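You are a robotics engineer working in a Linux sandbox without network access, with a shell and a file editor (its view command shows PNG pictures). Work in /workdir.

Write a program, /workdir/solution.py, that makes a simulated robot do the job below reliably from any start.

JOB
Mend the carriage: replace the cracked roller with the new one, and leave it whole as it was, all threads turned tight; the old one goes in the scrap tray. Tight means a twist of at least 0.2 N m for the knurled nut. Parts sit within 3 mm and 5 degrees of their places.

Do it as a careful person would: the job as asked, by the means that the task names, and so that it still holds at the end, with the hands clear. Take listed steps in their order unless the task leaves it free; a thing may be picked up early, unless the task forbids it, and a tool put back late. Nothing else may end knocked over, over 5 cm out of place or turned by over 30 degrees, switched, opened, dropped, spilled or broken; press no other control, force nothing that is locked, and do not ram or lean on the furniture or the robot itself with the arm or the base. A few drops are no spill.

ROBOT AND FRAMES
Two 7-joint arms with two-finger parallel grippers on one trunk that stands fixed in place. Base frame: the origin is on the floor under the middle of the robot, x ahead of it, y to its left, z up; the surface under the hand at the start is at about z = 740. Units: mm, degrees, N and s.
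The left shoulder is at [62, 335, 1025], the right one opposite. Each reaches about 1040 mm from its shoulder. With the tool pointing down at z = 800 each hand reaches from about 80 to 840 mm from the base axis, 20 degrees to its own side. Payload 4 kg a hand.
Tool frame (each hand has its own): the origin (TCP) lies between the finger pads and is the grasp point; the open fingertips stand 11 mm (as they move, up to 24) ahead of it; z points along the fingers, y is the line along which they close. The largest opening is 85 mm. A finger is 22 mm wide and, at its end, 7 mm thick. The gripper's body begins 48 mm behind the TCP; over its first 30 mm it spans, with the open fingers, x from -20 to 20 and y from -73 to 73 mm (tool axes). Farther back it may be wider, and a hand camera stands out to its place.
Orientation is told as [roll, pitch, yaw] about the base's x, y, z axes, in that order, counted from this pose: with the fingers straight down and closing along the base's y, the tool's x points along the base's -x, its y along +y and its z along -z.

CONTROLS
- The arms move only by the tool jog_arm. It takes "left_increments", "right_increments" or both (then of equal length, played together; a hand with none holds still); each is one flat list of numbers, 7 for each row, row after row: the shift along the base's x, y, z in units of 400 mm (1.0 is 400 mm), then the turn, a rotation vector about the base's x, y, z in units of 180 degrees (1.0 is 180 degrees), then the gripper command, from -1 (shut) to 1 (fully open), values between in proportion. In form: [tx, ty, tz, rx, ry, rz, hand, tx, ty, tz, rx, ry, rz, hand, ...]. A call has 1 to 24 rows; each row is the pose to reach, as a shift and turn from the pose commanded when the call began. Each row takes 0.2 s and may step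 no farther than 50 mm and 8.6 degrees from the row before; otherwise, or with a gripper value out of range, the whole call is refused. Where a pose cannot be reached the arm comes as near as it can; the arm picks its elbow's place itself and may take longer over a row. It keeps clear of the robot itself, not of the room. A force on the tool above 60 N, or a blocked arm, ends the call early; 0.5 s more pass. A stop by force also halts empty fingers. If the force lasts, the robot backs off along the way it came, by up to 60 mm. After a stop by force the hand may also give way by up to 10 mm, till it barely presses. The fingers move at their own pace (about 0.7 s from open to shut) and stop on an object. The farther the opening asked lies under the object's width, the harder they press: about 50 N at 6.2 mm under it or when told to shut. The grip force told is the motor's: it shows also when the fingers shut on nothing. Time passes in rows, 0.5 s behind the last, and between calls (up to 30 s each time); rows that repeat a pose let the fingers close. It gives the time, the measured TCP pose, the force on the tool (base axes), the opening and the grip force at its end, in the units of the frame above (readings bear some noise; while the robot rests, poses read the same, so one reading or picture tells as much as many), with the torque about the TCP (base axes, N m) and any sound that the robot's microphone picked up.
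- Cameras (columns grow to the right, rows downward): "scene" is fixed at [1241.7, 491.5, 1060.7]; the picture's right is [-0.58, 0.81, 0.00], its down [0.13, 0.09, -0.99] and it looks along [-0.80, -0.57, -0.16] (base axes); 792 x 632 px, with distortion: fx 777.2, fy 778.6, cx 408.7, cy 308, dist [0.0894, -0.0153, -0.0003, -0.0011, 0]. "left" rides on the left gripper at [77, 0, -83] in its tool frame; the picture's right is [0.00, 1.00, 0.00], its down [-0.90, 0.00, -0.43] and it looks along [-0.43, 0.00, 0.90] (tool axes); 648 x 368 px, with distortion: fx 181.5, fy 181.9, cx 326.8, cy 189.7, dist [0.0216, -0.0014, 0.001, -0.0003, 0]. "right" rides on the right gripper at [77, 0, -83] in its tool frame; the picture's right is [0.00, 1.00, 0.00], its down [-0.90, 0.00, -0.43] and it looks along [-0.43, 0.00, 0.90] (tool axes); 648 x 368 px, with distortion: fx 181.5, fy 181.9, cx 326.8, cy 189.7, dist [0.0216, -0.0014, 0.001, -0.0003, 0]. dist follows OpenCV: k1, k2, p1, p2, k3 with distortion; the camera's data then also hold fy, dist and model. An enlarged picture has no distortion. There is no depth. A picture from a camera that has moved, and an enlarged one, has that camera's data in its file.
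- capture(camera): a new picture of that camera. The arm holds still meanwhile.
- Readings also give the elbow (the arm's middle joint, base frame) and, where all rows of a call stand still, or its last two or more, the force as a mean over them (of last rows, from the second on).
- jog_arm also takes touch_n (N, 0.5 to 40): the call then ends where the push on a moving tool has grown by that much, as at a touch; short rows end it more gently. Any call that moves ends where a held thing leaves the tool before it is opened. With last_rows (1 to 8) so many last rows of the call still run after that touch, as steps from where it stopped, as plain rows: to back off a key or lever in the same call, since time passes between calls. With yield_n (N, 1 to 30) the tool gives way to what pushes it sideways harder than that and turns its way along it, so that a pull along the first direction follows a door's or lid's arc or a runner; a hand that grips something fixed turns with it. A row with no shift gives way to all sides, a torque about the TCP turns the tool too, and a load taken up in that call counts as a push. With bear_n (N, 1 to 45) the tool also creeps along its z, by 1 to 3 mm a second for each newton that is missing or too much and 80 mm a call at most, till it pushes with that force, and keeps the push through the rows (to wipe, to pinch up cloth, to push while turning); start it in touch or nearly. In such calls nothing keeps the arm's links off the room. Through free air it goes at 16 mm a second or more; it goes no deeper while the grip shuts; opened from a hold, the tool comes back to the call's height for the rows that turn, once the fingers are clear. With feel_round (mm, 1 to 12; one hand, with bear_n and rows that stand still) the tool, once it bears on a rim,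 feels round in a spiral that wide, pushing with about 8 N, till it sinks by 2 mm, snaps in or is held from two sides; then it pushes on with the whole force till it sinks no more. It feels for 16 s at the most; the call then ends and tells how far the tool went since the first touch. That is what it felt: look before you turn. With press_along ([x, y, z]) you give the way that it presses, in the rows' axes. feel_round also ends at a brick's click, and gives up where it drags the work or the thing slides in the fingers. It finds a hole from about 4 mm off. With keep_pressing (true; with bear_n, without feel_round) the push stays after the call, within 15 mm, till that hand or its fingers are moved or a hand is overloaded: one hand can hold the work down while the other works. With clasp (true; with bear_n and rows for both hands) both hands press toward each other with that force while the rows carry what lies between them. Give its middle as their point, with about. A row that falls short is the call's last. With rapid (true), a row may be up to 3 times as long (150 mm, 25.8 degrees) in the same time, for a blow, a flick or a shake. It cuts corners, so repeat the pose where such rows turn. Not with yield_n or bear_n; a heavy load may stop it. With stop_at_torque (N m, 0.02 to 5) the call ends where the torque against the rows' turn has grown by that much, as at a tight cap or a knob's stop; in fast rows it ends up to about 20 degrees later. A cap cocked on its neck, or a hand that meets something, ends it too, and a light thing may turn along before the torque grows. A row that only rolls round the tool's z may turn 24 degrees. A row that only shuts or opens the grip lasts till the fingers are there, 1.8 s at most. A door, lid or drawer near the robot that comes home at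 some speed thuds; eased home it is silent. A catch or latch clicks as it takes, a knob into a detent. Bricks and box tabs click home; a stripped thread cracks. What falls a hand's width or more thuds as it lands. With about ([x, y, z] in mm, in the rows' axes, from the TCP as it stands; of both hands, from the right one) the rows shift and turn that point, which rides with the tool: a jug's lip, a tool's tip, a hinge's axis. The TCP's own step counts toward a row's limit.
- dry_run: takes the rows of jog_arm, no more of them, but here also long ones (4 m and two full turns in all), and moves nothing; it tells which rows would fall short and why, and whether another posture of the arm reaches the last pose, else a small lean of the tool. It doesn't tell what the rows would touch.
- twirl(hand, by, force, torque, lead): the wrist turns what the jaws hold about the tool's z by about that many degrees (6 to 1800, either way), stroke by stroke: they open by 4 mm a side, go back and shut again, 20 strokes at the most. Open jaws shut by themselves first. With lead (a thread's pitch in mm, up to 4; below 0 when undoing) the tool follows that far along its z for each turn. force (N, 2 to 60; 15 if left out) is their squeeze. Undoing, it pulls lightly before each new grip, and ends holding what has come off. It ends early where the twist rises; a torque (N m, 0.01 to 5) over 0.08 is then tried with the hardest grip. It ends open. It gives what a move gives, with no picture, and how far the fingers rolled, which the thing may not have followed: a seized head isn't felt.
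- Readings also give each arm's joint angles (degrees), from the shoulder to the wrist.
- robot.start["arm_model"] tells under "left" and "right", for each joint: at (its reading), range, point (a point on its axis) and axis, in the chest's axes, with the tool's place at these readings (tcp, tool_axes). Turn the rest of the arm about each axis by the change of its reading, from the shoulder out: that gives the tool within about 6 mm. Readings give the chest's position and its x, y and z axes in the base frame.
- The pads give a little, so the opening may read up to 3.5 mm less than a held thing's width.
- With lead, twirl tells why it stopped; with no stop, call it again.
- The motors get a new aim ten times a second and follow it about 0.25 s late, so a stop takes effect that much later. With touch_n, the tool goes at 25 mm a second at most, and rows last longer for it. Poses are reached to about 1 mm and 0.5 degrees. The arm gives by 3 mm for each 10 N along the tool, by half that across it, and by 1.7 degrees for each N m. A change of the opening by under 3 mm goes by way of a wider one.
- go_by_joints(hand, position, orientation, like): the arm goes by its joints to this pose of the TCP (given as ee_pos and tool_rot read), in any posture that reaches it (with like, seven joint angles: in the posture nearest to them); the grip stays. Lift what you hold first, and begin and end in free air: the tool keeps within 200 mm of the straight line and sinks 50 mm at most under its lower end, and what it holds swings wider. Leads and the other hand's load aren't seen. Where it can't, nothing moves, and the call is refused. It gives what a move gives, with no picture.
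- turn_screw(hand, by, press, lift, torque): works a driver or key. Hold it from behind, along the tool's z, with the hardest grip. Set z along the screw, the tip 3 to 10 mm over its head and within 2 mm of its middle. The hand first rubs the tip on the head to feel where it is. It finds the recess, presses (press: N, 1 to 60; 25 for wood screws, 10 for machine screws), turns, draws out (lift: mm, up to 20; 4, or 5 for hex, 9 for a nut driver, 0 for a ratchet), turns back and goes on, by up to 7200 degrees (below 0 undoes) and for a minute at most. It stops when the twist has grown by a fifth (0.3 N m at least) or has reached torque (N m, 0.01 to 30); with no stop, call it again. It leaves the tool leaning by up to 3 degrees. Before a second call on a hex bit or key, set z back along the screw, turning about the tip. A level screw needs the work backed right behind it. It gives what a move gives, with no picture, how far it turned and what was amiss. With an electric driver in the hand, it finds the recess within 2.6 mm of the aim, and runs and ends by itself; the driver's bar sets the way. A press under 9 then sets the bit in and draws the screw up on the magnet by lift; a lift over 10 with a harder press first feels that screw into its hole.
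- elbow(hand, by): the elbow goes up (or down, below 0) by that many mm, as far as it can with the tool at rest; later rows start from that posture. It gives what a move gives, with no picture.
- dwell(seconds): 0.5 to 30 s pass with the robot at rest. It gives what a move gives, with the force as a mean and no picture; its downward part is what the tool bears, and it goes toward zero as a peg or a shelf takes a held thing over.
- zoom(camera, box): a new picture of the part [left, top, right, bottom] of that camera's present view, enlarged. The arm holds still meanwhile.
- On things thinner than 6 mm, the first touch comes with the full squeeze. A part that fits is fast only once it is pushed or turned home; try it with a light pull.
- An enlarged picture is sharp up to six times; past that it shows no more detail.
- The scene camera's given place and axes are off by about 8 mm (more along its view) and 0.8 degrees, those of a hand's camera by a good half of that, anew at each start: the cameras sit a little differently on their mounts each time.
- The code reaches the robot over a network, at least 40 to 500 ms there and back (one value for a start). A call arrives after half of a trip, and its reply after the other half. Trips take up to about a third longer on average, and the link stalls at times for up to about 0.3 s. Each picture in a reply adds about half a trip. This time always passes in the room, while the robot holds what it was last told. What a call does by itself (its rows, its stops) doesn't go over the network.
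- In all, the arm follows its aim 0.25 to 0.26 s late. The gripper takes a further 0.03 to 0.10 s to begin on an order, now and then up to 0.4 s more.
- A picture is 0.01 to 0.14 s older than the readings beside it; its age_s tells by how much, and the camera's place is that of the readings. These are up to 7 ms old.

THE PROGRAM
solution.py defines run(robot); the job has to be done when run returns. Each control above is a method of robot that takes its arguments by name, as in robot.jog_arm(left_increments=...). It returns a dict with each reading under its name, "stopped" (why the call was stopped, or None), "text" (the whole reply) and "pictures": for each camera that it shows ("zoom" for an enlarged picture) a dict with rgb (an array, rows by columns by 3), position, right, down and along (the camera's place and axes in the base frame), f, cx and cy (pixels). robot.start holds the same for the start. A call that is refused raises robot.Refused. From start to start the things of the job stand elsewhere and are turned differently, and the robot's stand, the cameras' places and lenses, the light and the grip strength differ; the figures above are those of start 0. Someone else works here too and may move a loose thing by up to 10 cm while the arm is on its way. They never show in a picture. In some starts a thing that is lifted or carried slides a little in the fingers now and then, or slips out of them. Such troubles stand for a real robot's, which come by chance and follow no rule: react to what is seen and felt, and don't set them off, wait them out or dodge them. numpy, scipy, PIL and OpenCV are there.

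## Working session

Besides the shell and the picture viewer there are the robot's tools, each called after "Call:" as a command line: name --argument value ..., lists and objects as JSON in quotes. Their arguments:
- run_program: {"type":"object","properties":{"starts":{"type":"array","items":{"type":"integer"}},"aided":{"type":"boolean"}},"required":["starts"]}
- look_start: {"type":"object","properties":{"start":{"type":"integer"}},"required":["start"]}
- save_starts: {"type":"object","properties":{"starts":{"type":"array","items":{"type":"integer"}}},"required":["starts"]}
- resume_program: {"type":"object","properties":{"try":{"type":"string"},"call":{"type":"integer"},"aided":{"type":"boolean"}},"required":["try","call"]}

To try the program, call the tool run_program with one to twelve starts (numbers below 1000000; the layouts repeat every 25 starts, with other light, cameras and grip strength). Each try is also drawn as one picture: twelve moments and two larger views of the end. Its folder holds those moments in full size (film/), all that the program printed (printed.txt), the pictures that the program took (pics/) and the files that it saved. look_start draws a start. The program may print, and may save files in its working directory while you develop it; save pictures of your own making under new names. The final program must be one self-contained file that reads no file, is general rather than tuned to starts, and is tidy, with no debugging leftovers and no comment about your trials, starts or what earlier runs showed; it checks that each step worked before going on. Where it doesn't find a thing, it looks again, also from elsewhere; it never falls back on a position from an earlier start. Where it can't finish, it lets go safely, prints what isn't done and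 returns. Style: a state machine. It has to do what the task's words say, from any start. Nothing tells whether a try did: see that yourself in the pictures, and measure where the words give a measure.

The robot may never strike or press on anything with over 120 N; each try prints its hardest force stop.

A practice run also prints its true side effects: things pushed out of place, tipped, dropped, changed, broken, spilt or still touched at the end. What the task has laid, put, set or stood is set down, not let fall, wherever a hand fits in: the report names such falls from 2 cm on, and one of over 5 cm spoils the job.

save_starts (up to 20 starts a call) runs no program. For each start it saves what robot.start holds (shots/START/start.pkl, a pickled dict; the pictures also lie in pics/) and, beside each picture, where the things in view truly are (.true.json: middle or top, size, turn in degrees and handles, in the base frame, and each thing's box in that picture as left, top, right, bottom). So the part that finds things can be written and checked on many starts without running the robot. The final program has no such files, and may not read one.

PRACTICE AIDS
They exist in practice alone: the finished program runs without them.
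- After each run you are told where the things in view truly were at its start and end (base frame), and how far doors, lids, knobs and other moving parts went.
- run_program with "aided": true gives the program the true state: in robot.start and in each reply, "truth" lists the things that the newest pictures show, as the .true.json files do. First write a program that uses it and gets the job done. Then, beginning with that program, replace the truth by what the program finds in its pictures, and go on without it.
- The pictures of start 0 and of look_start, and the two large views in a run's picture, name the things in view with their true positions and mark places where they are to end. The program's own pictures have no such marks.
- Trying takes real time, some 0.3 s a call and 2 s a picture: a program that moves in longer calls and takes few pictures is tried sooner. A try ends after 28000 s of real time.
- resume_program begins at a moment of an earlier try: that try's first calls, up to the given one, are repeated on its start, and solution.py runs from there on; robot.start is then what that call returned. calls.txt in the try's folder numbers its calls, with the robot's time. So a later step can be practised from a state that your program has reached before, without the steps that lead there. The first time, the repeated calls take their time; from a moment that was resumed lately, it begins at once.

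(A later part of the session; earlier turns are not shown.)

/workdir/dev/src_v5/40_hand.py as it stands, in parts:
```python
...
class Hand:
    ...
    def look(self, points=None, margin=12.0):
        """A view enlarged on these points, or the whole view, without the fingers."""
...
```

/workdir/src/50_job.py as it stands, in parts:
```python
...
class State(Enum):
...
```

```bash
cd /workdir && sed -n 1,480p src/50_job.py
```

```text
# --------------------------------------------------------------------- job

CARRY_HEIGHT = 70.0            # TCP over the table: a load clears the loose things
TRAVEL_HEIGHT = 162.0          # the empty hand clears the carriage
SURVEY_HEIGHT = 310.0          # the hand clears everything on the table
HOVER = 45.0
PLAY = 12.0                    # the open fingers' room round a part
SQUEEZE = 7.0                  # asking this much under a part's width gives the hardest grip
GRIP_TILTS = (0, 4, -4, 10, -10, 18, -18, 26, 34, 42, 50, 58)
RIGHTING_TILT = 58.0           # from this tilt the hand can give a part a quarter turn
STROKE_YAWS = (-300.0, 0.0)
SURVEY_STATIONS = ((430, -30, -90), (640, -210, -90), (580, -20, -90),
                   (620, -120, -10), (480, 110, -60), (380, -200, -170), (600, -200, -270))
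CALIBRATION_STATIONS = (       # offset from the carriage, yaw, tilt
    ((0, 0, 250), -100, 0), ((-160, 0, 190), -90, 0), ((-20, 140, 190), -10, 0),
    ((0, 0, 170), -10, 0), ((0, 0, 170), -100, 0), ((90, 0, 170), -90, 0),
    ((0, 0, 170), -170, 20), ((0, 0, 170), -280, 0), ((0, 0, 170), -190, 0))
WORKING_POSTURE = [15, 28, -40, 75, 18, 83, 36]    # leaves the wrist room for whole strokes
PARKING_DISTANCE = {CAP: 150.0, NUT: 130.0, CLAMP: 60.0}
MOST_SETBACKS = 16             # with any one part


class Place(Enum):
    SEAT = "in the carriage"
    POST = "loose on its stud or pin"
    TABLE = "on the table"
    TRAY = "in the scrap tray"
    HAND = "in the hand"
    ASTRAY = "tipped over or lying on something"
    UNKNOWN = "not found"


class State(Enum):
    SURVEY = auto()
    CALIBRATE = auto()
    INVENTORY = auto()
    CHOOSE = auto()
    SEARCH = auto()
    GRASP = auto()
    DRAG = auto()
    UNSCREW = auto()
    LIFT = auto()
    PARK = auto()
    SCRAP = auto()
    OFFER = auto()
    PUSH_HOME = auto()
    SCREW = auto()
    CHECK_SEAT = auto()
    INSPECT = auto()
    RECOVER = auto()
    GIVE_UP = auto()
    END = auto()


@dataclass(eq=False)
class Part:
    kind: Kind
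    seat: np.ndarray = None     # its pose when built in
    pose: np.ndarray = None     # where it was last known to be
    place: Place = Place.UNKNOWN

    @property
    def body(self):
        return transform(self.pose, self.kind.body)


def grip_on(kind, pose, yaw, tilt=0.0, offset=0.0):
    """The tool's pose for a grip; tilted fingers take the part with their lower corner.

    Where the part lies aslant, the tool leans with it.
    """
    axes, level = tool_axes(yaw, tilt), make_pose(0, levelled(pose[:3, :3]))
    across = np.clip(offset - 8 * tilt / 25, -8, 8)
    rise = kind.tip_z + (11 * np.sign(tilt) + across) * np.sin(np.radians(tilt)) / 2
    tip = axes @ (across, 0, tip_ahead(kind.width))
    return pose @ level.T @ make_pose(kind.footing(level) + UP * rise - tip, axes)


class Repair:
    """The state machine. Each state is the method of its name and returns the next."""

    def __init__(self, robot):
        self.hand, self.idle_hand = Hand(robot, "right"), Hand(robot, "left")
        self.troubles = (Setback, robot.Refused, ValueError, cv2.error)
        self.carriage = None
        self.table = TableMap(TABLE_Z)
        self.views = []         # the latest survey
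        self.tray, self.cover, self.old_roller = Part(TRAY), None, None
        self.parts = []
        self.plan = []          # (part, the place it has to get to), in order
        self.held = None        # the held part's pose in the tool's frame
        self.width = 0.0        # of the part between the fingers
        self.setbacks = Counter()

    def run(self):
        state = State.SURVEY
        while state is not State.END:
            try:
                state = getattr(self, state.name.lower())()
            except self.troubles as trouble:
                print(f"{state.name.lower()}: {trouble}")
                state = State.RECOVER if self.may_try_again() else State.GIVE_UP

    @property
    def part(self):
        return self.plan[0][0] if self.plan else None

    @property
    def goal(self):
        return self.plan[0][1] if self.plan else None

    def may_try_again(self):
        self.setbacks[self.part] += 1
        return self.setbacks[self.part] <= MOST_SETBACKS

    def seat(self, kind, x=0.0, y=0.0):
        return self.carriage @ make_pose((x, y, kind.seat_z))

    def post_top(self, part):
        return self.table.z + (STUD_TOP if part.kind.seat_z >= COVER.seat_z else PIN_TOP)

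    def others(self, part=None):
        """The parts, but for this one, that lie in a known place."""
        return [other for other in self.parts
                if other is not part and other.place not in (Place.HAND, Place.UNKNOWN)]

    def blocks(self, without=None):
        """Everything whose place is known, as convex blocks."""
        return [transform(self.carriage, block) for block in FRAME_BLOCKS] + [
            transform(part.pose, block) for part in self.others(without)
            for block in part.kind.blocks or [part.kind.body]]

    # Finding things

    def survey(self):
        idle = self.idle_hand
        aside = make_pose(idle.shoulder + [340, 85, 95], idle.aim[:3, :3])
        try:
            idle.move(at_height(idle.aim, aside[2, 3]), aside)
        except Setback:
            idle.go_by_joints(aside[:3, 3], 0)
        self.look_round()
        self.carriage = find_carriage(self.views)
        if self.carriage is None:
            raise Setback("the carriage is not in view")
        return State.CALIBRATE

    def calibrate(self):
        """View the caps from all round, for the studs' places and the camera's own."""
        caps = np.array([transform(self.seat(CAP, x), CAP.middle) for x in (-STUD_X, STUD_X)])
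        whole = transform(self.carriage, np.vstack([oblong(130, 88, 17, COLLAR.seat_z),
                                                    oblong(94, 40, 20, CAP.seat_z + CAP.height)]))
        views = []
        for offset, yaw, tilt in CALIBRATION_STATIONS:
            station = make_pose(self.carriage[:3, 3] + offset, tool_axes(yaw, tilt))
            self.hand.move(self.hand.leaned_into_reach(station), rest=3)
            views.append(self.hand.look(whole, margin=5))
        sightings = [(view, cap, pixel) for view in views for cap in (0, 1)
                     if (pixel := cap_pixel(view, caps[cap])) is not None]
        if len(sightings) <= len(views):
            raise Setback("the caps do not show from all round")
        self.hand.correction, caps = solve_calibration(sightings, caps)
        for view in views + self.views:
            view.pose = view.stated @ self.hand.correction
        self.carriage = make_pose(caps.mean(0) - UP * CAP.seat_z - CAP.middle,
                                  turn(UP, bearing(caps[1] - caps[0])))
        self.table = TableMap(self.carriage[2, 3])
        brown = [colour_share(views, OLD_ROLLER, self.seat(OLD_ROLLER, *corner))
                 for corner in CORNERS]
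        if max(brown) <= 1.5 * sorted(brown)[-2]:
            raise Setback("no roller stands out as the cracked one")
        self.make_plan(CORNERS[np.argmax(brown)])
        return State.INVENTORY

    def make_plan(self, corner):
        def built_in(kind, *at):
            return Part(kind, self.seat(kind, *at), self.seat(kind, *at), Place.SEAT)

        above = [built_in(kind, x) for kind in (CAP, NUT) for x in (-STUD_X, STUD_X)]
        self.cover = built_in(COVER)
        above += [built_in(CLAMP), self.cover, built_in(COLLAR, *corner)]
        sound = [built_in(kind, *at) for kind in (ROLLER, COLLAR) for at in CORNERS if at != corner]
        new_roller = Part(ROLLER, self.seat(ROLLER, *corner))
        self.old_roller = built_in(OLD_ROLLER, *corner)
        self.parts = [self.tray, *above, *sound, self.old_roller, new_roller]
        self.plan = [(part, Place.TABLE) for part in above] + [(self.old_roller, Place.TRAY)]
        self.plan += [(part, Place.SEAT) for part in (new_roller, *above[::-1])]

    def inventory(self):
        """From the survey: where the table is bare, and where the missing things are."""
        table = self.table
        surroundings, _ = along_loop(oblong(290, 180, 70, 0), 6)
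        table.survey(self.views, transform(self.carriage, surroundings))
        for part in self.parts:
            if part.place in (Place.TABLE, Place.TRAY) and table.shows_through(part.body):
                part.place = Place.UNKNOWN
        lost = [part for part in self.parts if part.place is Place.UNKNOWN and not self.find(part)]
        table.tidy_up(self.blocks(), all_known=not lost)
        if lost:
            raise Setback(f"the {lost[0].kind.name} is not in view")
        return State.CHOOSE

    def search(self):
        """Look for a missing part: on its stud or pin if it was near that, else all over."""
        part = self.part
        near = part.pose is not None and apart(part.pose, part.seat) < 50
        if part.place is Place.UNKNOWN and near and self.examine(part, shifted(part.seat, UP * 4)):
            return State.CHOOSE
        self.look_round()
        return State.INVENTORY

    def look_round(self):
        """Take whole views of the table from high up."""
        hand, z = self.hand, self.table.z + SURVEY_HEIGHT
        self.withdraw()
        self.views = []
        for x, y, yaw in SURVEY_STATIONS:
            station = hand.leaned_into_reach(make_pose((x, y, z), tool_axes(yaw)))
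            hand.move(station, rest=1, opening=WIDEST)
            self.views.append(hand.look())

    def views_round(self, points):
        """Close views of these points from several sides, as far as the arm gets there."""
        hand, views = self.hand, []

        def take(station):
            self.travel(station, WIDEST)
            views.append(hand.look(points, margin=0))

        for yaw in sorted((-30, -120, -210, -300), reverse=tool_yaw(hand.aim) > -165):
            for height, back in ((175, 60), (200, 0), (SURVEY_HEIGHT, 60)):
                station = make_pose(points.mean(0) + tool_axes(yaw)[:, 0] * back, tool_axes(yaw))
                station = hand.leaned_into_reach(at_height(station, self.table.z + height))
                if (station[1, 3] > hand.shoulder[1] + 20 and hand.would_see(points, station)
                        and self.clearance(station, hand_points(WIDEST)) > 8
                        and hand.can_reach(station)):
                    take(station)
                    break
        far = [view.tool for view in self.views if view.shows(points).mean() > 0.8]
        far.sort(key=lambda station: apart(station, make_pose(points.mean(0))))
        for station in far[:max(3 - len(views), 0)]:
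            take(station)
        return views

    def without_lookalikes(self, views, part):
        """The views with all else of the part's colour blanked out."""
        alike = [other.body for other in self.others(part) if other.kind.colour is part.kind.colour]
        return [view.without(alike) for view in views]

    def find(self, part):
        """Examine the places where the part may be, going by the survey. True once it is found."""
        places = self.table.taken_places(self.blocks(), margin=part.kind.radius / 3)
        distance = 0 if part.pose is None else np.linalg.norm(places - part.pose[:3, 3], axis=1)
        guesses = likely_poses(self.without_lookalikes(self.views, part), part.kind,
                               places, weights=1 / (1 + distance / 300))
        if part.pose is not None and part.pose[2, 3] < self.table.z + 10:
            guesses.insert(1, part.pose)
        if not part.kind.is_long:
            guesses[1:1] = map(make_pose, self.table.new_patches(self.blocks()))
        return any(self.examine(part, guess) for guess in guesses)

    def examine(self, part, guess):
        """Look from several sides whether the part is near the guess, and how it lies."""
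        kind = part.kind
        self.table.raise_heights(self.blocks(without=part))
        views = self.views_round(transform(guess, kind.middle + (kind.lattice - kind.middle)
                                           * (1 + 16 / kind.radius)))
        if not views:
            return False
        if apart(guess, part.seat if kind is not TRAY else self.carriage) > 3:
            views = self.without_lookalikes(views, part)
        pose, match, _ = fit_any_way_up(views, kind, guess)
        if match < 0.62 or colour_share(views, kind, pose) < 0.4:
            return False
        if kind.is_long and part.pose is not None and pose[:3, 0] @ part.pose[:3, 0] < 0:
            pose = kind.spun(pose, 180)
        flat = settled_on(self.table.z, views, kind, pose)
        if flat is not None:
            part.pose, part.place = flat, Place.TABLE if lean(flat) < 45 else Place.ASTRAY
        elif kind is TRAY or kind.footing(pose)[2] < self.table.z - 5:
            return False
        elif self.is_on_post(part, pose):
            part.pose = at_height(part.seat, max(pose[2, 3], part.seat[2, 3]))
            part.place = Place.POST
        else:
            part.pose, part.place = pose, Place.ASTRAY
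        if part is self.old_roller and apart(pose, self.tray.pose) < 48:
            part.place = Place.TRAY
        return True

    def is_on_post(self, part, pose):
        skew = wrapped(bearing(pose[:3, 0]) - bearing(part.seat[:3, 0]), 180) * part.kind.is_long
        return (apart(pose, part.seat) < 3 and lean(pose) < 10 and abs(skew) < 5
                and pose[2, 3] < self.post_top(part) - 3)

    def confirm(self, part):
        """Make sure by a close look that a loose part lies where it is thought to."""
        kind = part.kind
        view = self.hand.look(part.body)
        if self.held is not None:
            view = view.without([transform(view.tool @ self.held, self.part.kind.body)], margin=4)
        pose, match, _ = fit_pose([view], kind, part.pose, (9, 9, 0, 0, 0, kind.spin))
        if match < 0.6 or colour_share([view], kind, pose) < 0.4:
            part.place = Place.UNKNOWN
            self.table.shun(part.pose, 100 + kind.radius)
            raise Setback(f"the {kind.name} is not where it was")
        part.pose = pose

    # Planning moves

    def choose(self):
        while self.plan and self.part.place is self.goal:
            self.plan.pop(0)
        if not self.plan:
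            return State.INSPECT
        if self.held is None:
            missing = any(part.place is Place.UNKNOWN for part in self.parts)
            strays = [part for part in self.parts if part.place is Place.ASTRAY]
            if not strays:
                return State.SEARCH if missing else State.GRASP
            topmost = max(strays, key=lambda part: part.body[:, 2].mean())
            self.table.shun(topmost.pose, missing * (topmost.kind.radius + 30))
            self.plan.insert(0, (topmost, Place.TABLE))
            return State.GRASP if self.may_try_again() else State.GIVE_UP
        if self.goal is Place.SEAT:
            return State.OFFER
        if self.goal is Place.TRAY and self.tray.place is Place.TABLE:
            return State.SCRAP
        return State.PARK

    def clearance(self, pose, points):
        """The level room round the arm and these points of the tool, with the tool at this pose."""
        arm = self.hand.arm_points(pose)
        return self.table.clearance(np.vstack([transform(pose, points), arm]))

    def best_pose(self, poses, opening):
        """Of these tool poses, one that is clear of things, in easy reach and upright."""
        hand, rated = self.hand, []
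        for pose in poses:
            slack = min(hand.slack(pose), hand.slack(shifted(pose, UP * HOVER)),
                        transform(pose, hand.wrist)[1] - hand.shoulder[1])
            in_range = STROKE_YAWS[0] <= tool_yaw(pose) <= STROKE_YAWS[1] + 5
            if slack < 0 or not in_range or hand.is_cramped(pose):
                continue
            if (room := self.clearance(pose, hand_points(opening))) > 0:
                swing = abs(tool_yaw(pose) - tool_yaw(hand.aim))
                cost = slant(pose) + 0.01 * swing - 0.4 * min(slack, 25) + 60 / min(room, 15)
                rated.append((cost, pose))
        rated.sort(key=lambda entry: entry[0])
        return next((pose for _, pose in rated[:12]
                     if hand.can_reach(shifted(pose, UP * HOVER), pose)), None)

    def righting_grip(self, kind, pose):
        """A grip from which a tipped part can be turned a quarter toward upright, or None."""
        spacing = 20 if lean(pose) > 135 else 180 if kind.reversible else 360
        yaws = bearing(pose[:3, 2]) + np.arange(0, 360, spacing)
        return self.best_pose([grip_on(kind, pose, yaw, RIGHTING_TILT) for yaw in yaws],
                              kind.width + PLAY)

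    def best_grip(self, part):
        """The tool's pose for taking the part, or None, and its width between the fingers."""
        kind, pose = part.kind, part.pose
        if kind.is_long:
            across = bearing(pose[:3, 0]) + np.array([0, 180])
            ways = [(across, kind.width)] if lean(pose) < 45 else []
        elif lean(pose) > 70 and (grip := self.righting_grip(kind, pose)) is not None:
            return grip, kind.width
        elif 45 < lean(pose) < 135:
            across = bearing(pose[:3, 2]) + np.array([0, 180])
            ways = [(across, kind.width), (across + 90, kind.height)]
        else:
            ways = [(range(0, 360, 10), kind.width)]
        on_post = part.place in (Place.SEAT, Place.POST)
        tilts = (0,) if kind is NUT and on_post else GRIP_TILTS
        for offset, (yaws, width) in product((0,) if on_post else (0, 6, -6), ways):
            grips = [grip_on(kind, pose, yaw, tilt, offset) for yaw in yaws for tilt in tilts]
            if (grip := self.best_pose(grips, width + PLAY)) is not None:
                return grip, width
        return None, 0

    def best_delivery(self, target, spins=range(0, 360, 10)):
        """The tool's pose that brings the held part to the target, or None.

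        A round part may be spun about the vertical; a long one only end for end, if need be.
        """
        kind = self.part.kind
        for choice in ([0], [180]) if kind.is_long else [spins]:
            poses = [kind.spun(target, spin) @ np.linalg.inv(self.held) for spin in choice]
            if (tool := self.best_pose(poses, self.width + PLAY)) is not None:
                return tool
        return None

    def way_over(self, start, goal, points, low):
        """The corners of a way at this height that climbs over whatever these points would meet."""
        levels = self.table.z + np.arange(low, SURVEY_HEIGHT + 10, 10)

        def raised(pose, z):
            return self.hand.leaned_into_reach(at_height(pose, z))

        def is_clear(pose):
            return self.clearance(shifted(pose, -UP * 12), points) > 5

        way = [start, *poses_between(start, goal, 8)]
        needs = np.array([next((z for z in levels if is_clear(raised(pose, z))), levels[-1])
                          for pose in way])
        high = np.flatnonzero(needs > levels[0])
        if not len(high):
            return [raised(start, levels[0]), raised(goal, levels[0])]
        first, last = max(high[0] - 2, 0), min(high[-1] + 2, len(way) - 1)
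        before = [raised(pose, levels[0]) for pose in (start, way[first]) if first > 0]
        after = [raised(pose, levels[0]) for pose in (way[last], goal) if last < len(way) - 1]
        return [*before, raised(way[first], needs.max()), raised(way[last], needs.max()), *after]

    def travel(self, goal, opening):
        """Take the empty hand to the goal."""
        hand = self.hand
        points = hand_points(round(max(hand.opening, opening)))
        low = np.clip(max(hand.aim[2, 3], goal[2, 3]) - self.table.z, TRAVEL_HEIGHT, SURVEY_HEIGHT)
        hand.move(*self.way_over(hand.aim, goal, points, low), goal, rest=2, opening=opening)

    def way_out(self, part):
        """The level way from over a part's post to beside the carriage."""
        x, y, _ = transform(np.linalg.inv(self.carriage), part.seat[:3, 3])
        way = (0, 90, 0) if abs(y) < 1 else 70 * unit(np.array([x - STUD_X * np.sign(x), y, 0]))
        return self.carriage[:3, :3] @ way

    def porch(self, pose):
        """A pose over the held part's post, moved to beside the carriage; else the same."""
        part, load = self.part, pose @ self.held
        if apart(load, part.seat) > 5 or load[2, 3] < self.post_top(part) + 3:
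            return pose
        return self.hand.leaned_into_reach(shifted(pose, self.way_out(part) + UP * 8))

    def carry(self, goal):
        """Take the held part to the goal: low, slowly and round other things."""
        kind = self.part.kind
        points = np.vstack([hand_points(round(self.width)), transform(self.held, kind.lattice)])
        stops = [self.porch(self.hand.aim), self.porch(goal)]
        within_reach = self.table.distances(self.hand.shoulder) < self.hand.links.sum() + 20
        spot = self.table.detour(stops[0][:3, 3], stops[1][:3, 3], kind.breadth / 2, within_reach)
        if spot is not None:
            legs = [apart(make_pose(spot), stop) for stop in stops]
            stops.insert(1, make_pose(spot, partway(*stops, legs[0] / sum(legs))[:3, :3]))
        corners = [corner for leg in zip(stops, stops[1:])
                   for corner in self.way_over(*leg, points, CARRY_HEIGHT)]
        self.hand.move(stops[0], *corners, stops[-1], goal, step=20, rest=2)

    def rise(self, **guard):
        """Draw the hand straight up from whatever it is at. True if the guard stopped it."""
        z = self.hand.aim[2, 3]
        top = max(z, min(z + HOVER, self.table.z + TRAVEL_HEIGHT))
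        return self.hand.move(at_height(self.hand.aim, top), step=12, rest=2, **guard)

    def withdraw(self):
        """Go up clear of everything, and untwist the arm if it needs that."""
        hand, z = self.hand, self.table.z + SURVEY_HEIGHT
        if not hand.is_twisted:
            hand.move(hand.leaned_into_reach(at_height(hand.aim, z)))
            return
        with suppress(Setback):
            hand.move(hand.leaned_into_reach(at_height(hand.aim, z + 70)))
        x, y, yaw = SURVEY_STATIONS[0]
        hand.go_by_joints((x, y, z + 70), yaw, like=WORKING_POSTURE)

    # Taking parts

    def grasp(self):
        hand, part, kind = self.hand, self.part, self.part.kind
        self.table.raise_heights(self.blocks(without=part))
        grip, self.width = self.best_grip(part)
        if grip is None:
            return State.DRAG
        self.travel(shifted(grip, UP * HOVER), self.width + PLAY)
        if part.place is Place.TABLE or lean(part.pose) > 70:
            before = part.pose
            self.confirm(part)
            if kind.is_long:
                grip = part.pose @ np.linalg.inv(before) @ grip
            else:
                grip = shifted(grip, kind.footing(part.pose) - kind.footing(before))
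```

```bash
cd /workdir && sed -n 480,820p src/50_job.py
```

```text
                grip = shifted(grip, kind.footing(part.pose) - kind.footing(before))
        loose = part.place in (Place.TABLE, Place.ASTRAY)
        met = (hand.settle(shifted(grip, UP * (np.ptp(part.body[:, 2]) + 4)), within=0.8)
               or hand.move(grip, step=4, touch_n=6))
        if met and hand.pose[2, 3] > grip[2, 3] + 3:
            if loose:
                part.place = Place.UNKNOWN
            raise Setback(f"the fingers met something on their way to the {kind.name}")
        if kind is NUT and not loose:
            return State.SCREW if self.goal is Place.SEAT else State.UNSCREW
        self.take_hold()
        return State.PUSH_HOME if self.goal is Place.SEAT and not loose else State.LIFT

    def drag(self):
        """Draw a part that the fingers cannot get round into the open, with a fingertip on it."""
        part, kind = self.part, self.part.kind
        footing = kind.footing(part.pose)
        top = np.r_[footing[:2], part.body[:, 2].max()]
        press = None
        if part.place in (Place.TABLE, Place.ASTRAY):
            part.place = Place.UNKNOWN
            press = self.best_pose([make_pose(top - axes @ (offset, 0, tip_ahead(0)), axes)
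                                    for axes in map(tool_axes, range(0, 360, 10))
                                    for offset in (0, 10, -10)], 0)
        if press is None:
            raise Setback(f"the hand cannot get at the {kind.name}")

        def openness(way):
            steps = np.outer((0.2, 0.4, 0.7, 1), way)
            if any(self.clearance(shifted(press, step), hand_points(0)) == 0 for step in steps):
                return 0
            room = np.mean([self.table.clearance(footing + [step + UP * 3]) for step in steps])
            return room + self.table.clearance(part.body + way + UP * 3)

        way = max(circle(45, 0)[::4], key=openness)
        self.travel(shifted(press, UP * HOVER), 0)
        if not self.hand.settle(shifted(press, UP * 6)):
            self.hand.stroke(way)
        self.rise()
        self.examine(part, shifted(part.pose, way))
        return State.CHOOSE if self.may_try_again() else State.GIVE_UP

    def feels_part(self):
        """Whether the fingers press on the part; in doubt, they get a moment to settle."""
        if not self.hand.holds(self.width):
            self.hand.move(self.hand.aim, rest=2)
        return self.hand.holds(self.width)

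    def close_on_part(self):
        self.hand.set_fingers(self.width - SQUEEZE)
        if not self.feels_part():
            self.part.place = Place.UNKNOWN
            raise Setback(f"the fingers did not close on the {self.part.kind.name}")

    def take_hold(self):
        """Grip firmly. The pads centre the part and square it up."""
        part, kind = self.part, self.part.kind
        self.close_on_part()
        held = np.linalg.inv(self.hand.pose) @ part.pose
        up = held[:3, 2] * ([1, 0, 1] if abs(held[1, 2]) < 0.7 else [0, 1, 0])
        if kind.reversible and up[2] > 0:
            up = -up
        along = held[:3, 0] * [1, not kind.is_long, 1]
        axes = Rotation.align_vectors([up, along], [UP, (1, 0, 0)], [np.inf, 1])[0].as_matrix()
        self.held = make_pose(transform(held, kind.middle) * [1, 0, 1] - axes @ kind.middle, axes)
        part.place = Place.HAND
        self.measure_held(np.cross(self.hand.pose[:3, 1], UP), reach=6)

    def measure_held(self, direction, reach=10):
        """Look how far the held part lies off its supposed place, in this direction."""
        kind = self.part.kind
        self.check_grip()
        view = self.hand.look(transform(self.hand.pose @ self.held, kind.body), margin=8)
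        closing = view.tool[:3, 1]
        frame = np.column_stack([direction, closing, np.cross(direction, closing)])
        span = (reach, 0.8, 0, 0, 0, 0 if kind.is_long else kind.spin)
        pose, match, _ = fit_pose([view], kind, view.tool @ self.held, span, frame)
        if match > 0.5:
            offset = (np.linalg.inv(view.tool) @ pose - self.held)[:3, 3]
            self.held = shifted(self.held, offset * [1, 0, 1])

    def check_grip(self):
        if not self.feels_part():
            raise Setback(f"the {self.part.kind.name} has left the fingers")

    def let_go(self, place):
        self.part.pose, self.part.place, self.held = self.hand.pose @ self.held, place, None
        self.hand.set_fingers(self.width + PLAY)

    def regrip_nut(self, yaw):
        """Open, swing the wrist to this yaw and take the nut again, on the stud's axis."""
        hand = self.hand
        hand.set_fingers(NUT.width + 9)
        hand.roll(yaw - tool_yaw(hand.aim))
        hand.move(grip_on(NUT, self.part.pose, yaw))
        self.close_on_part()

    def unscrew(self):
        """Undo the nut stroke by stroke, till it follows a light pull."""
        hand, nut = self.hand, self.part
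        first, last = STROKE_YAWS
        for _ in range(14):
            self.regrip_nut(first)
            height = nut.pose[2, 3] - nut.seat[2, 3]
            advance = min(THREAD_PITCH * (last - first) / 360, THREAD_LENGTH - height)
            hand.roll(last - first, advance)
            nut.pose, nut.place = shifted(nut.pose, UP * advance), Place.POST
            if height + advance < THREAD_LENGTH - 1:
                continue
            self.take_hold()
            if not hand.move(shifted(hand.aim, UP * 7), step=2, touch_n=7):
                return State.LIFT
            self.held, nut.place = None, Place.POST
        nut.place = Place.UNKNOWN
        raise Setback("the nut does not come off")

    def lift(self):
        hand, part = self.hand, self.part
        start, rise = hand.aim, 15
        if apart(part.pose, self.carriage) < 60:
            rise = max(rise, self.post_top(part) + 10 - part.kind.footing(part.pose)[2])
        if hand.move(shifted(start, UP * rise), step=5, touch_n=25):
            hand.move(start, step=4, touch_n=10)
            self.let_go(Place.UNKNOWN)
            raise Setback(f"the {part.kind.name} sticks")
        self.check_grip()
        return State.CHOOSE

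    # Setting parts down

    def free_spots(self, part):
        """Points on the table with room for the part and the fingers, best first.

        What comes off first goes farthest, so that little has to be carried over it.
        """
        table, kind = self.table, part.kind
        reserved = []
        if part is not self.cover and (self.cover, Place.TABLE) in self.plan:
            reserved = [self.cover.body - self.cover.pose[:3, 3] + spot
                        for spot in islice(self.free_spots(self.cover), 1)]
        room = table.free_room(reserved)
        if kind.is_long:
            ends = [table.points + self.carriage[:3, 0] * x for x in (-28, 0, 28)]
            room = np.min([sample(room, table.cells(end)) for end in ends], axis=0)
        spare = room - kind.breadth / 2 - 20
        stretch = table.distances(self.hand.shoulder)
        usable = (spare > 0) & (stretch > 330) & (stretch < self.hand.links.sum() - 55)
        way = table.distances(part.seat[:3, 3] + self.way_out(part))
        merit = np.minimum(spare, 20) - 0.2 * np.abs(way - PARKING_DISTANCE.get(kind, 0))
        merit += 0.3 * np.minimum(table.room(35), 70 if kind.is_long else 110)
        x, y, _ = np.moveaxis(transform(np.linalg.inv(self.carriage), table.points), 2, 0)
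        merit -= 40 * ((y < 0) & (x > -150))    # behind the carriage
        while usable.any():
            spot = table.points[usable][merit[usable].argmax()]
            usable &= table.distances(spot) > 40
            yield spot

    def resting_axes(self):
        """How the held part can be set down: upright, else on its side, else upside down."""
        tilts = sorted(range(-37, 62), key=abs)
        options = [tool_axes(0, tilt) @ self.held[:3, :3] for tilt in tilts]
        axes = min(options, key=lambda a: round(lean(a) / 90) + round(abs(wrapped(lean(a), 90))))
        return levelled(axes) if lean(axes) > 45 else self.carriage[:3, :3]

    def park(self):
        """Set the held part on the table; if not upright, then so that it can be righted."""
        kind, axes = self.part.kind, self.resting_axes()
        for spot in self.free_spots(self.part):
            target = kind.resting(axes, spot)
            spins = range(0, 360, 10)
            if lean(target) > 45:
                spins = [spin for spin in spins[::3]
                         if self.righting_grip(kind, kind.spun(target, spin)) is not None]
            if (tool := self.best_delivery(target, spins)) is not None:
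                self.set_down(tool, Place.TABLE)
                return State.CHOOSE
        raise Setback(f"there is no room to put the {kind.name} down")

    def scrap(self):
        """Look at the tray from over it, then set the old roller down in its middle."""
        def over_tray():
            tool = self.best_delivery(shifted(self.tray.pose, UP * TRAY_FLOOR))
            if tool is None:
                self.tray.place = Place.UNKNOWN
                raise Setback("the hand cannot get into the scrap tray")
            return tool

        self.carry(shifted(over_tray(), UP * 80))
        self.confirm(self.tray)
        self.table.raise_heights(self.blocks())
        self.set_down(over_tray(), Place.TRAY)
        return State.CHOOSE

    def set_down(self, tool, place):
        """Lower the held part till it stands, let go and look at it."""
        hand, part = self.hand, self.part
        target = tool @ self.held
        self.carry(shifted(tool, UP * 40))
        touched = hand.move(shifted(tool, -UP * 7), step=3, touch_n=4)
        self.check_grip()
        if not touched or hand.pose[2, 3] > tool[2, 3] + 9:
            self.table.shun(target, 40)
            raise Setback(f"the {part.kind.name} found no footing")
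        self.let_go(place)
        part.pose = target
        self.rise()
        if not self.setbacks[part]:
            self.confirm(part)
            return
        part.place = Place.UNKNOWN
        if not self.examine(part, target):
            raise Setback(f"the {part.kind.name} is not where it was set down")

    # Building parts in

    def offer(self):
        """Bring the held part exactly over its stud or pin; held askew, it is taken anew."""
        hand, part = self.hand, self.part
        tool = self.best_delivery(part.seat)
        if tool is None or slant(tool) > (2 if part.kind is NUT else 12):
            return State.PARK if self.may_try_again() else State.GIVE_UP
        on_top = at_height(tool @ self.held, self.post_top(part))
        self.carry(shifted(on_top, UP * 16) @ np.linalg.inv(self.held))
        self.measure_held(UP)
        hand.heard = ""
        hand.settle(shifted(on_top, UP * 4) @ np.linalg.inv(self.held))
        return State.PUSH_HOME

    def push_home(self):
        """Slide the held part down its post; where it catches, ease it sideways."""
        hand, part, kind = self.hand, self.part, self.part.kind
        home = part.seat[2, 3] + (THREAD_LENGTH if kind is NUT else 0)
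        for _ in range(5):
            gap = (hand.aim @ self.held)[2, 3] - home
            hand.move(shifted(hand.aim, -UP * (gap + 8)), step=3, rest=2,
                      touch_n=18 if kind is CAP else 7)
            self.check_grip()
            foot = (hand.pose @ self.held)[2, 3]
            if foot < home + 3.5:
                self.let_go(Place.POST)
                part.pose = at_height(part.seat, home)
                return State.SCREW if kind is NUT else State.CHECK_SEAT
            hand.feel(on_rim=foot > self.post_top(part) - 3)
        raise Setback(f"the {kind.name} does not go on")

    def screw(self):
        """Run the nut down stroke by stroke, then tighten it."""
        hand, nut = self.hand, self.part
        last, first = STROKE_YAWS
        for _ in range(12):
            self.regrip_nut(first)
            advance = min(THREAD_PITCH * (first - last) / 360, nut.pose[2, 3] - nut.seat[2, 3])
            if not hand.roll(last - first, -advance - 0.5, stop_at_torque=0.15):
                nut.pose = shifted(nut.pose, -UP * advance)
                continue
            for torque in NUT_TORQUES:
                self.regrip_nut(np.clip(tool_yaw(hand.aim), -200, -40))
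                if hand.tighten(torque):
                    print(f"A knurled nut is tightened to {torque} N m.")
                    hand.set_fingers(NUT.width + PLAY)
                    return State.CHECK_SEAT
        self.plan.insert(0, (nut, Place.TABLE))
        raise Setback("the nut does not get tight")

    def check_seat(self):
        """Look whether the part is on its stud or pin, and right down."""
        part, kind = self.part, self.part.kind
        self.rise()
        travel = self.post_top(part) - part.seat[2, 3]
        ends = [transform(shifted(part.seat, UP * rise), kind.body) for rise in (0, travel)]
        views = [self.hand.look(np.vstack(ends), margin=5)]
        pose, match, _ = fit_pose(views, kind, shifted(part.seat, UP * (travel / 2 - 2)),
                                  (0.3, 0.3, travel / 2, 0, 0, kind.spin))
        highest = part.seat[2, 3] + 3
        if match < 0.45 or colour_share(views, kind, pose) < 0.4 or pose[2, 3] > highest:
            part.place = Place.UNKNOWN
            if not self.examine(part, pose) or part.place is not Place.POST:
                raise Setback(f"the {kind.name} does not show in its place")
            if part.pose[2, 3] > highest:
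                self.plan.insert(0, (part, Place.TABLE))
                raise Setback(f"the {kind.name} sits too high")
        if kind is CAP and "snap" not in self.hand.heard:
            self.plan.insert(0, (part, Place.TABLE))
            raise Setback("the cap has not snapped on")
        part.pose, part.place = part.seat, Place.SEAT
        return State.CHOOSE

    # Ending, and getting over setbacks

    def inspect(self):
        """Make sure that the old roller still lies in the tray, and leave the hands clear."""
        old = self.old_roller
        if not self.examine(old, old.pose) or old.place is not Place.TRAY:
            old.place = self.tray.place = Place.UNKNOWN
            self.plan.append((old, Place.TRAY))
            raise Setback("the cracked roller does not show in the tray")
        self.withdraw()
        print("The carriage is mended; the cracked roller is in the scrap tray.")
        return State.END

    def recover(self):
        """Free the hand from where it is; a part that will not go in is taken anew."""
        if not self.parts:
            return State.SURVEY
        hand = self.hand
        hand.move(hand.aim, rest=2)
        if self.held is None:
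            hand.set_fingers(max(hand.opening + 4, self.width + PLAY))
        elif not hand.holds(self.width) or self.rise(touch_n=25):
            self.let_go(Place.UNKNOWN)
        if self.held is not None:
            return State.CHOOSE if self.setbacks[self.part] % 2 else State.PARK
        self.rise()
        if hand.is_twisted:
            self.withdraw()
        return State.CHOOSE

    def give_up(self):
        """Put down what is held, draw back and tell what is left to do."""
        with suppress(*self.troubles):
            self.recover()
            if self.held is not None:
                self.park()
        with suppress(*self.troubles):
            if self.held is not None:
                self.hand.move(at_height(self.hand.aim, self.table.z), step=5, touch_n=4)
                self.let_go(Place.ASTRAY)
            self.withdraw()
        if not self.parts:
            print("Not done: the carriage was not made out, and nothing was touched.")
        elif not self.plan:
            print("Not done: the last look at the scrap tray.")
        for part, goal in dict(self.plan).items():
            print(f"Not done: the {part.kind.name} is {part.place.value}, to be put {goal.value}.")
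        return State.END


def run(robot):
    Repair(robot).run()
```

```bash
cd /workdir && cat dev/build.sh dev/x_begin.py dev/lib.py; ls dev; ls; ls runs 2>/dev/null | tail -30
```

```text
cd /workdir; cat src/[0-9]*.py > solution.py; [ "$1" = final ] || cat dev/logger.py $1 >> solution.py; python3 -m py_compile solution.py; date


class _Begin(Repair):
    def choose(self):
        r = self.parts[-1]; m = transform(r.pose, ROLLER.middle); t = _near(ROLLER, m)
        print('yaw %.2f' % bearing(self.carriage[:3, 0]), 'roller err', m - t['centre'], self.hand.reading('joint angles'))
        return State.END
    def may_try_again(self):
        return Repair.may_try_again(self) and sum(self.setbacks.values()) < 3
_ls = least_squares
def least_squares(*a, **k):
    f = _ls(*a, **k); _log('CAL', f.x, 'n', len(f.fun) - 7, 'p80 %.2f max %.2f' % (np.percentile(abs(f.fun[7:]), 80), abs(f.fun[7:]).max())); return f
_CLS[0] = _Begin
import glob,pickle,sys,time
for f in sorted(glob.glob('/workdir/src/[0-9]*.py')): exec(compile(open(f).read(),f,'exec'))
KINDS={'knurled nut':NUT,'belt clamp':CLAMP,'carriage cover':COVER,'brass collar':COLLAR,'cracked roller':OLD_ROLLER,'thread cap':CAP,'roller':ROLLER,'scrap tray':TRAY}
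def corr(s):
    x=pickle.load(open('/workdir/dev/calib.pkl','rb'))[s];return make_pose(x[:3],turn(x[3:6],1))
def draw(v,kind,pose,txt=''):
    im=(v.rgb*(.6+.4*v.clear[...,None])).astype('u1');im[v.clear==0,2]+=40
    if pose is not None:
        for u in v.project(transform(pose,outline(kind,pose,v)[0])): cv2.circle(im,tuple(np.round(np.clip(u,-999,999)).astype(int)),1,(0,255,0),-1)
    cv2.putText(im,txt,(3,18),0,.65,(255,0,255),2);return im
def mont(ims,cols=4,w=480):
    ims=[cv2.resize(i,(w,int(w*ims[0].shape[0]/ims[0].shape[1])),interpolation=cv2.INTER_AREA) for i in ims]
    while len(ims)%cols: ims.append(ims[0]*0)
    cv2.imwrite('/tmp/a.png',np.vstack([np.hstack(ims[k:k+cols]) for k in range(0,len(ims),cols)])[...,::-1])
np.set_printoptions(suppress=True,linewidth=200,precision=2)
BYNAME={k.name:k for k in KINDS.values()};TN={k.name:n for n,k in KINDS.items()}
def load(run):
    d='/workdir/runs/'+run;S=pickle.load(open(d+'/states.pkl','rb'))
    for s,f in zip(S,sorted(glob.glob(d+'/pics/*_zoom.png'),key=lambda f:int(f.split('/')[-1].split('_')[0]))): s['file']=f
    return pickle.load(open(d+'/rec.pkl','rb')),S
def view_of(R,s):
    p=dict(R[s['i']][2]['pictures']['zoom']);p['rgb']=cv2.imread(s['file'])[...,::-1]
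    v=View(p,s['mount'],s['corr'])
    return v.without([transform(v.tool,b) for b in hand_blocks(s['opening'])],.6)
def truth_of(R,s,kind,p):
    c=[t for t in R[s['i']][2]['truth'] if t['name']==TN[kind.name]]
    return min(c,key=lambda t:np.linalg.norm(t['centre']-p)) if c else None
def surveys(run):
    """groups of look_round views"""
    R,S=load(run);G=[];last=-9
    for s in S:
        if s['by']=='look_round':
            if s['n']!=last+1 or len(G[-1])==7: G.append([])
            G[-1].append(s);last=s['n']
    return R,S,G
def job_at(R,s,views=()):
    j=Repair.__new__(Repair);j.carriage=s['carriage'];j.table=TableMap(j.carriage[2,3]);j.views=list(views)
    j.parts=[Part(BYNAME[n],seat,pose,Place[pl]) for n,seat,pose,pl in s['parts']];j.tray=j.parts[0];j.cover=next(p for p in j.parts if p.kind is COVER);j.old_roller=j.parts[-2];j.held=s['held']
    j.plan=[(j.parts[s['part']],Place.TABLE)];j.setbacks=Counter()
    class Rb:
        start=dict(R[0][2]);Refused=KeyError
        def dry_run(self,**k): return {'text':''}
    rb=Rb();rb.start['pictures']={c:dict(p,rgb=np.zeros((368,648,3),'u1')) for c,p in rb.start['pictures'].items()}
    j.hand=Hand(rb,'right');j.hand.correction=s['corr'];return j
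base.py
bend.py
build.sh
calib.pkl
d1.py
d2.py
drops.pkl
drops.py
e1.py
e2.py
e3.py
e4.py
e5.py
ed.py
elbow.py
h1.py
held.py
lib.py
logger.py
margins.py
mont.py
moves.py
moves2.py
names.py
replay.py
screw.py
show.sh
src_v1
src_v2
src_v3
src_v4
src_v5
t1.py
t2.py
t3.py
t4.py
tight.py
v1.py
v2.py
v3.py
v4.py
v5.py
v6.py
x_begin.py
x_drag.py
x_drop.py
x_elbow.py
x_inject.py
x_noise.py
x_twist.py
__pycache__
dev
pics
runs
shots
solution.py
src
start0
023_start80
024_start200
024_start201
024_start202
024_start203
024_start204
024_start205
024_start206
024_start207
024_start208
024_start209
024_start210
024_start211
025_start201
025_start209
025_start210
025_start211
026_start210
027_start12
027_start13
027_start14
027_start15
027_start16
027_start17
027_start18
027_start19
027_start20
027_start21
027_start22
027_start23
```

```bash
cd /workdir && cat dev/logger.py; cat > dev/x_survey.py <<'EOF'


class _Survey(Repair):
    def inventory(self):
        self.hand.look()
        return State.END
_CLS[0] = _Survey
EOF
sh dev/build.sh dev/x_survey.py
```

```text
# ---- development logger
import sys as _sys, builtins as _b, pickle as _pk, traceback as _tb
_LOG = open('log.txt', 'w'); _REC = []; _JOB = []; _TRUTH = [[]]; _NP = [0]; _ST = []; _TAG = [None]; _CLS = [Repair]
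np.set_printoptions(suppress=True, linewidth=200, precision=1)
_NAME = {'cover': 'carriage cover', 'new roller': 'roller'}
def _log(*a): _b.print(*a, file=_LOG, flush=True)
def print(*a):
    _log('PRINT', *a); _b.print(*[str(x)[:110] for x in a])
def _near(kind, p):
    c = [t for t in _TRUTH[0] if t['name'] == _NAME.get(kind.name, kind.name)]
    return min(c, key=lambda t: np.linalg.norm(t.get('centre', t.get('top')) - p)) if c else None
class _Proxy:
    def __init__(s, r): s.r = r; s.start = r.start; s.Refused = r.Refused; s.keep('start', {}, r.start)
    def keep(s, name, k, r):
        q = dict(r); q['pictures'] = {c: {a: b for a, b in p.items() if a != 'rgb'} for c, p in r.get('pictures', {}).items()}
        _REC.append((name, k, q)); _TRUTH[0] = r.get('truth', _TRUTH[0])
    def __getattr__(s, name):
        def call(**k):
            r = getattr(s.r, name)(**k); s.keep(name, k, r); n = len(_REC) - 1
            o = {a: b for a, b in k.items() if 'increments' not in a}
            if 'right_ee_pos' in r:
                x = [l[:130] for l in r['text'].split('\n') if not l.startswith(('left', 'right_', 'chest', 'clock', 'right joints'))]
                h = ''; j = _JOB[0] if _JOB else None
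                if j and j.held is not None and j.plan:
                    T = make_pose(r['right_ee_pos'], Rotation.from_euler('xyz', r['right_tool_rot'], degrees=True).as_matrix() @ tool_axes(0))
                    m = transform(T @ j.held, j.part.kind.middle); t = _near(j.part.kind, m)
                    if t: h = f"HELD {(t['centre'] - m) @ T[:3, :3]} tilt {t['tilt']}"
                _log(f'  #{n}', name[:5], o or '', 't', r['clock'], np.array(r['right_ee_pos']), np.array(r['right_tool_rot']), 'F', np.array(r['right_wrist_force']), 'w', r['right_gripper_width'], r['right_grasp_force'], h, x or '')
            elif name == 'zoom':
                _log(f'  #{n} zoom', _NP[0]); j = _JOB[0]
                _ST.append(dict(i=n, n=_NP[0], held=j.held, kind=j.part.kind.name if j.plan else None, corr=j.hand.correction, mount=j.hand.mount, opening=j.hand.opening,
                                by=_sys._getframe(2).f_code.co_name, stack=[f.name for f in _tb.extract_stack()][-8:], carriage=j.carriage, tag=_TAG[0], part=j.parts.index(j.part) if j.plan else None,
                                parts=[(p.kind.name, p.seat, p.pose, p.place.name) for p in j.parts])); _NP[0] += 1
            else: _log(f'  #{n}', name, r['text'][:200])
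            return r
        return call
_fit = fit_pose
def fit_pose(views, kind, guess, span, *a, **k):
    f = _fit(views, kind, guess, span, *a, **k)
    if len(a) < 2: _say('FIT', views, kind, guess, f)
    return f
_any = fit_any_way_up
def fit_any_way_up(views, kind, guess):
    f = _any(views, kind, guess); _say(f'ANY{len(views)}', views, kind, guess, f); return f
def _say(tag, views, kind, guess, f):
    p, q, _ = f; m = transform(p, kind.middle); t = _near(kind, m)
    _log('   ', tag, kind.name, m, 'yaw %.1f lean %.1f' % (bearing(p[:3, 0]), lean(p)), 'moved', m - transform(guess, kind.middle), 'q %.2f col %.2f' % (q, colour_share(views, kind, p)),
         *(('err', m - t.get('centre', t.get('top')), t['yaw'], t.get('tilt')) if t else ()))
def _wrap(name):
    f = getattr(Repair, name)
    def g(self):
        _log('STATE', name, *((self.part.kind.name, self.part.place.name, self.goal.name) if self.plan else ())); return f(self)
    setattr(Repair, name, g)
for _s in State:
    if _s is not State.END: _wrap(_s.name.lower())
def run(robot):
    try:
        _JOB.append(_CLS[0](_Proxy(robot))); _JOB[0].run()
    except Exception:
        _log(_tb.format_exc()); _b.print(_tb.format_exc()[-600:])
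    finally:
        _pk.dump(_REC, open('rec.pkl', 'wb')); _pk.dump(_ST, open('states.pkl', 'wb'))
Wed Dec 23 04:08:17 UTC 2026
```

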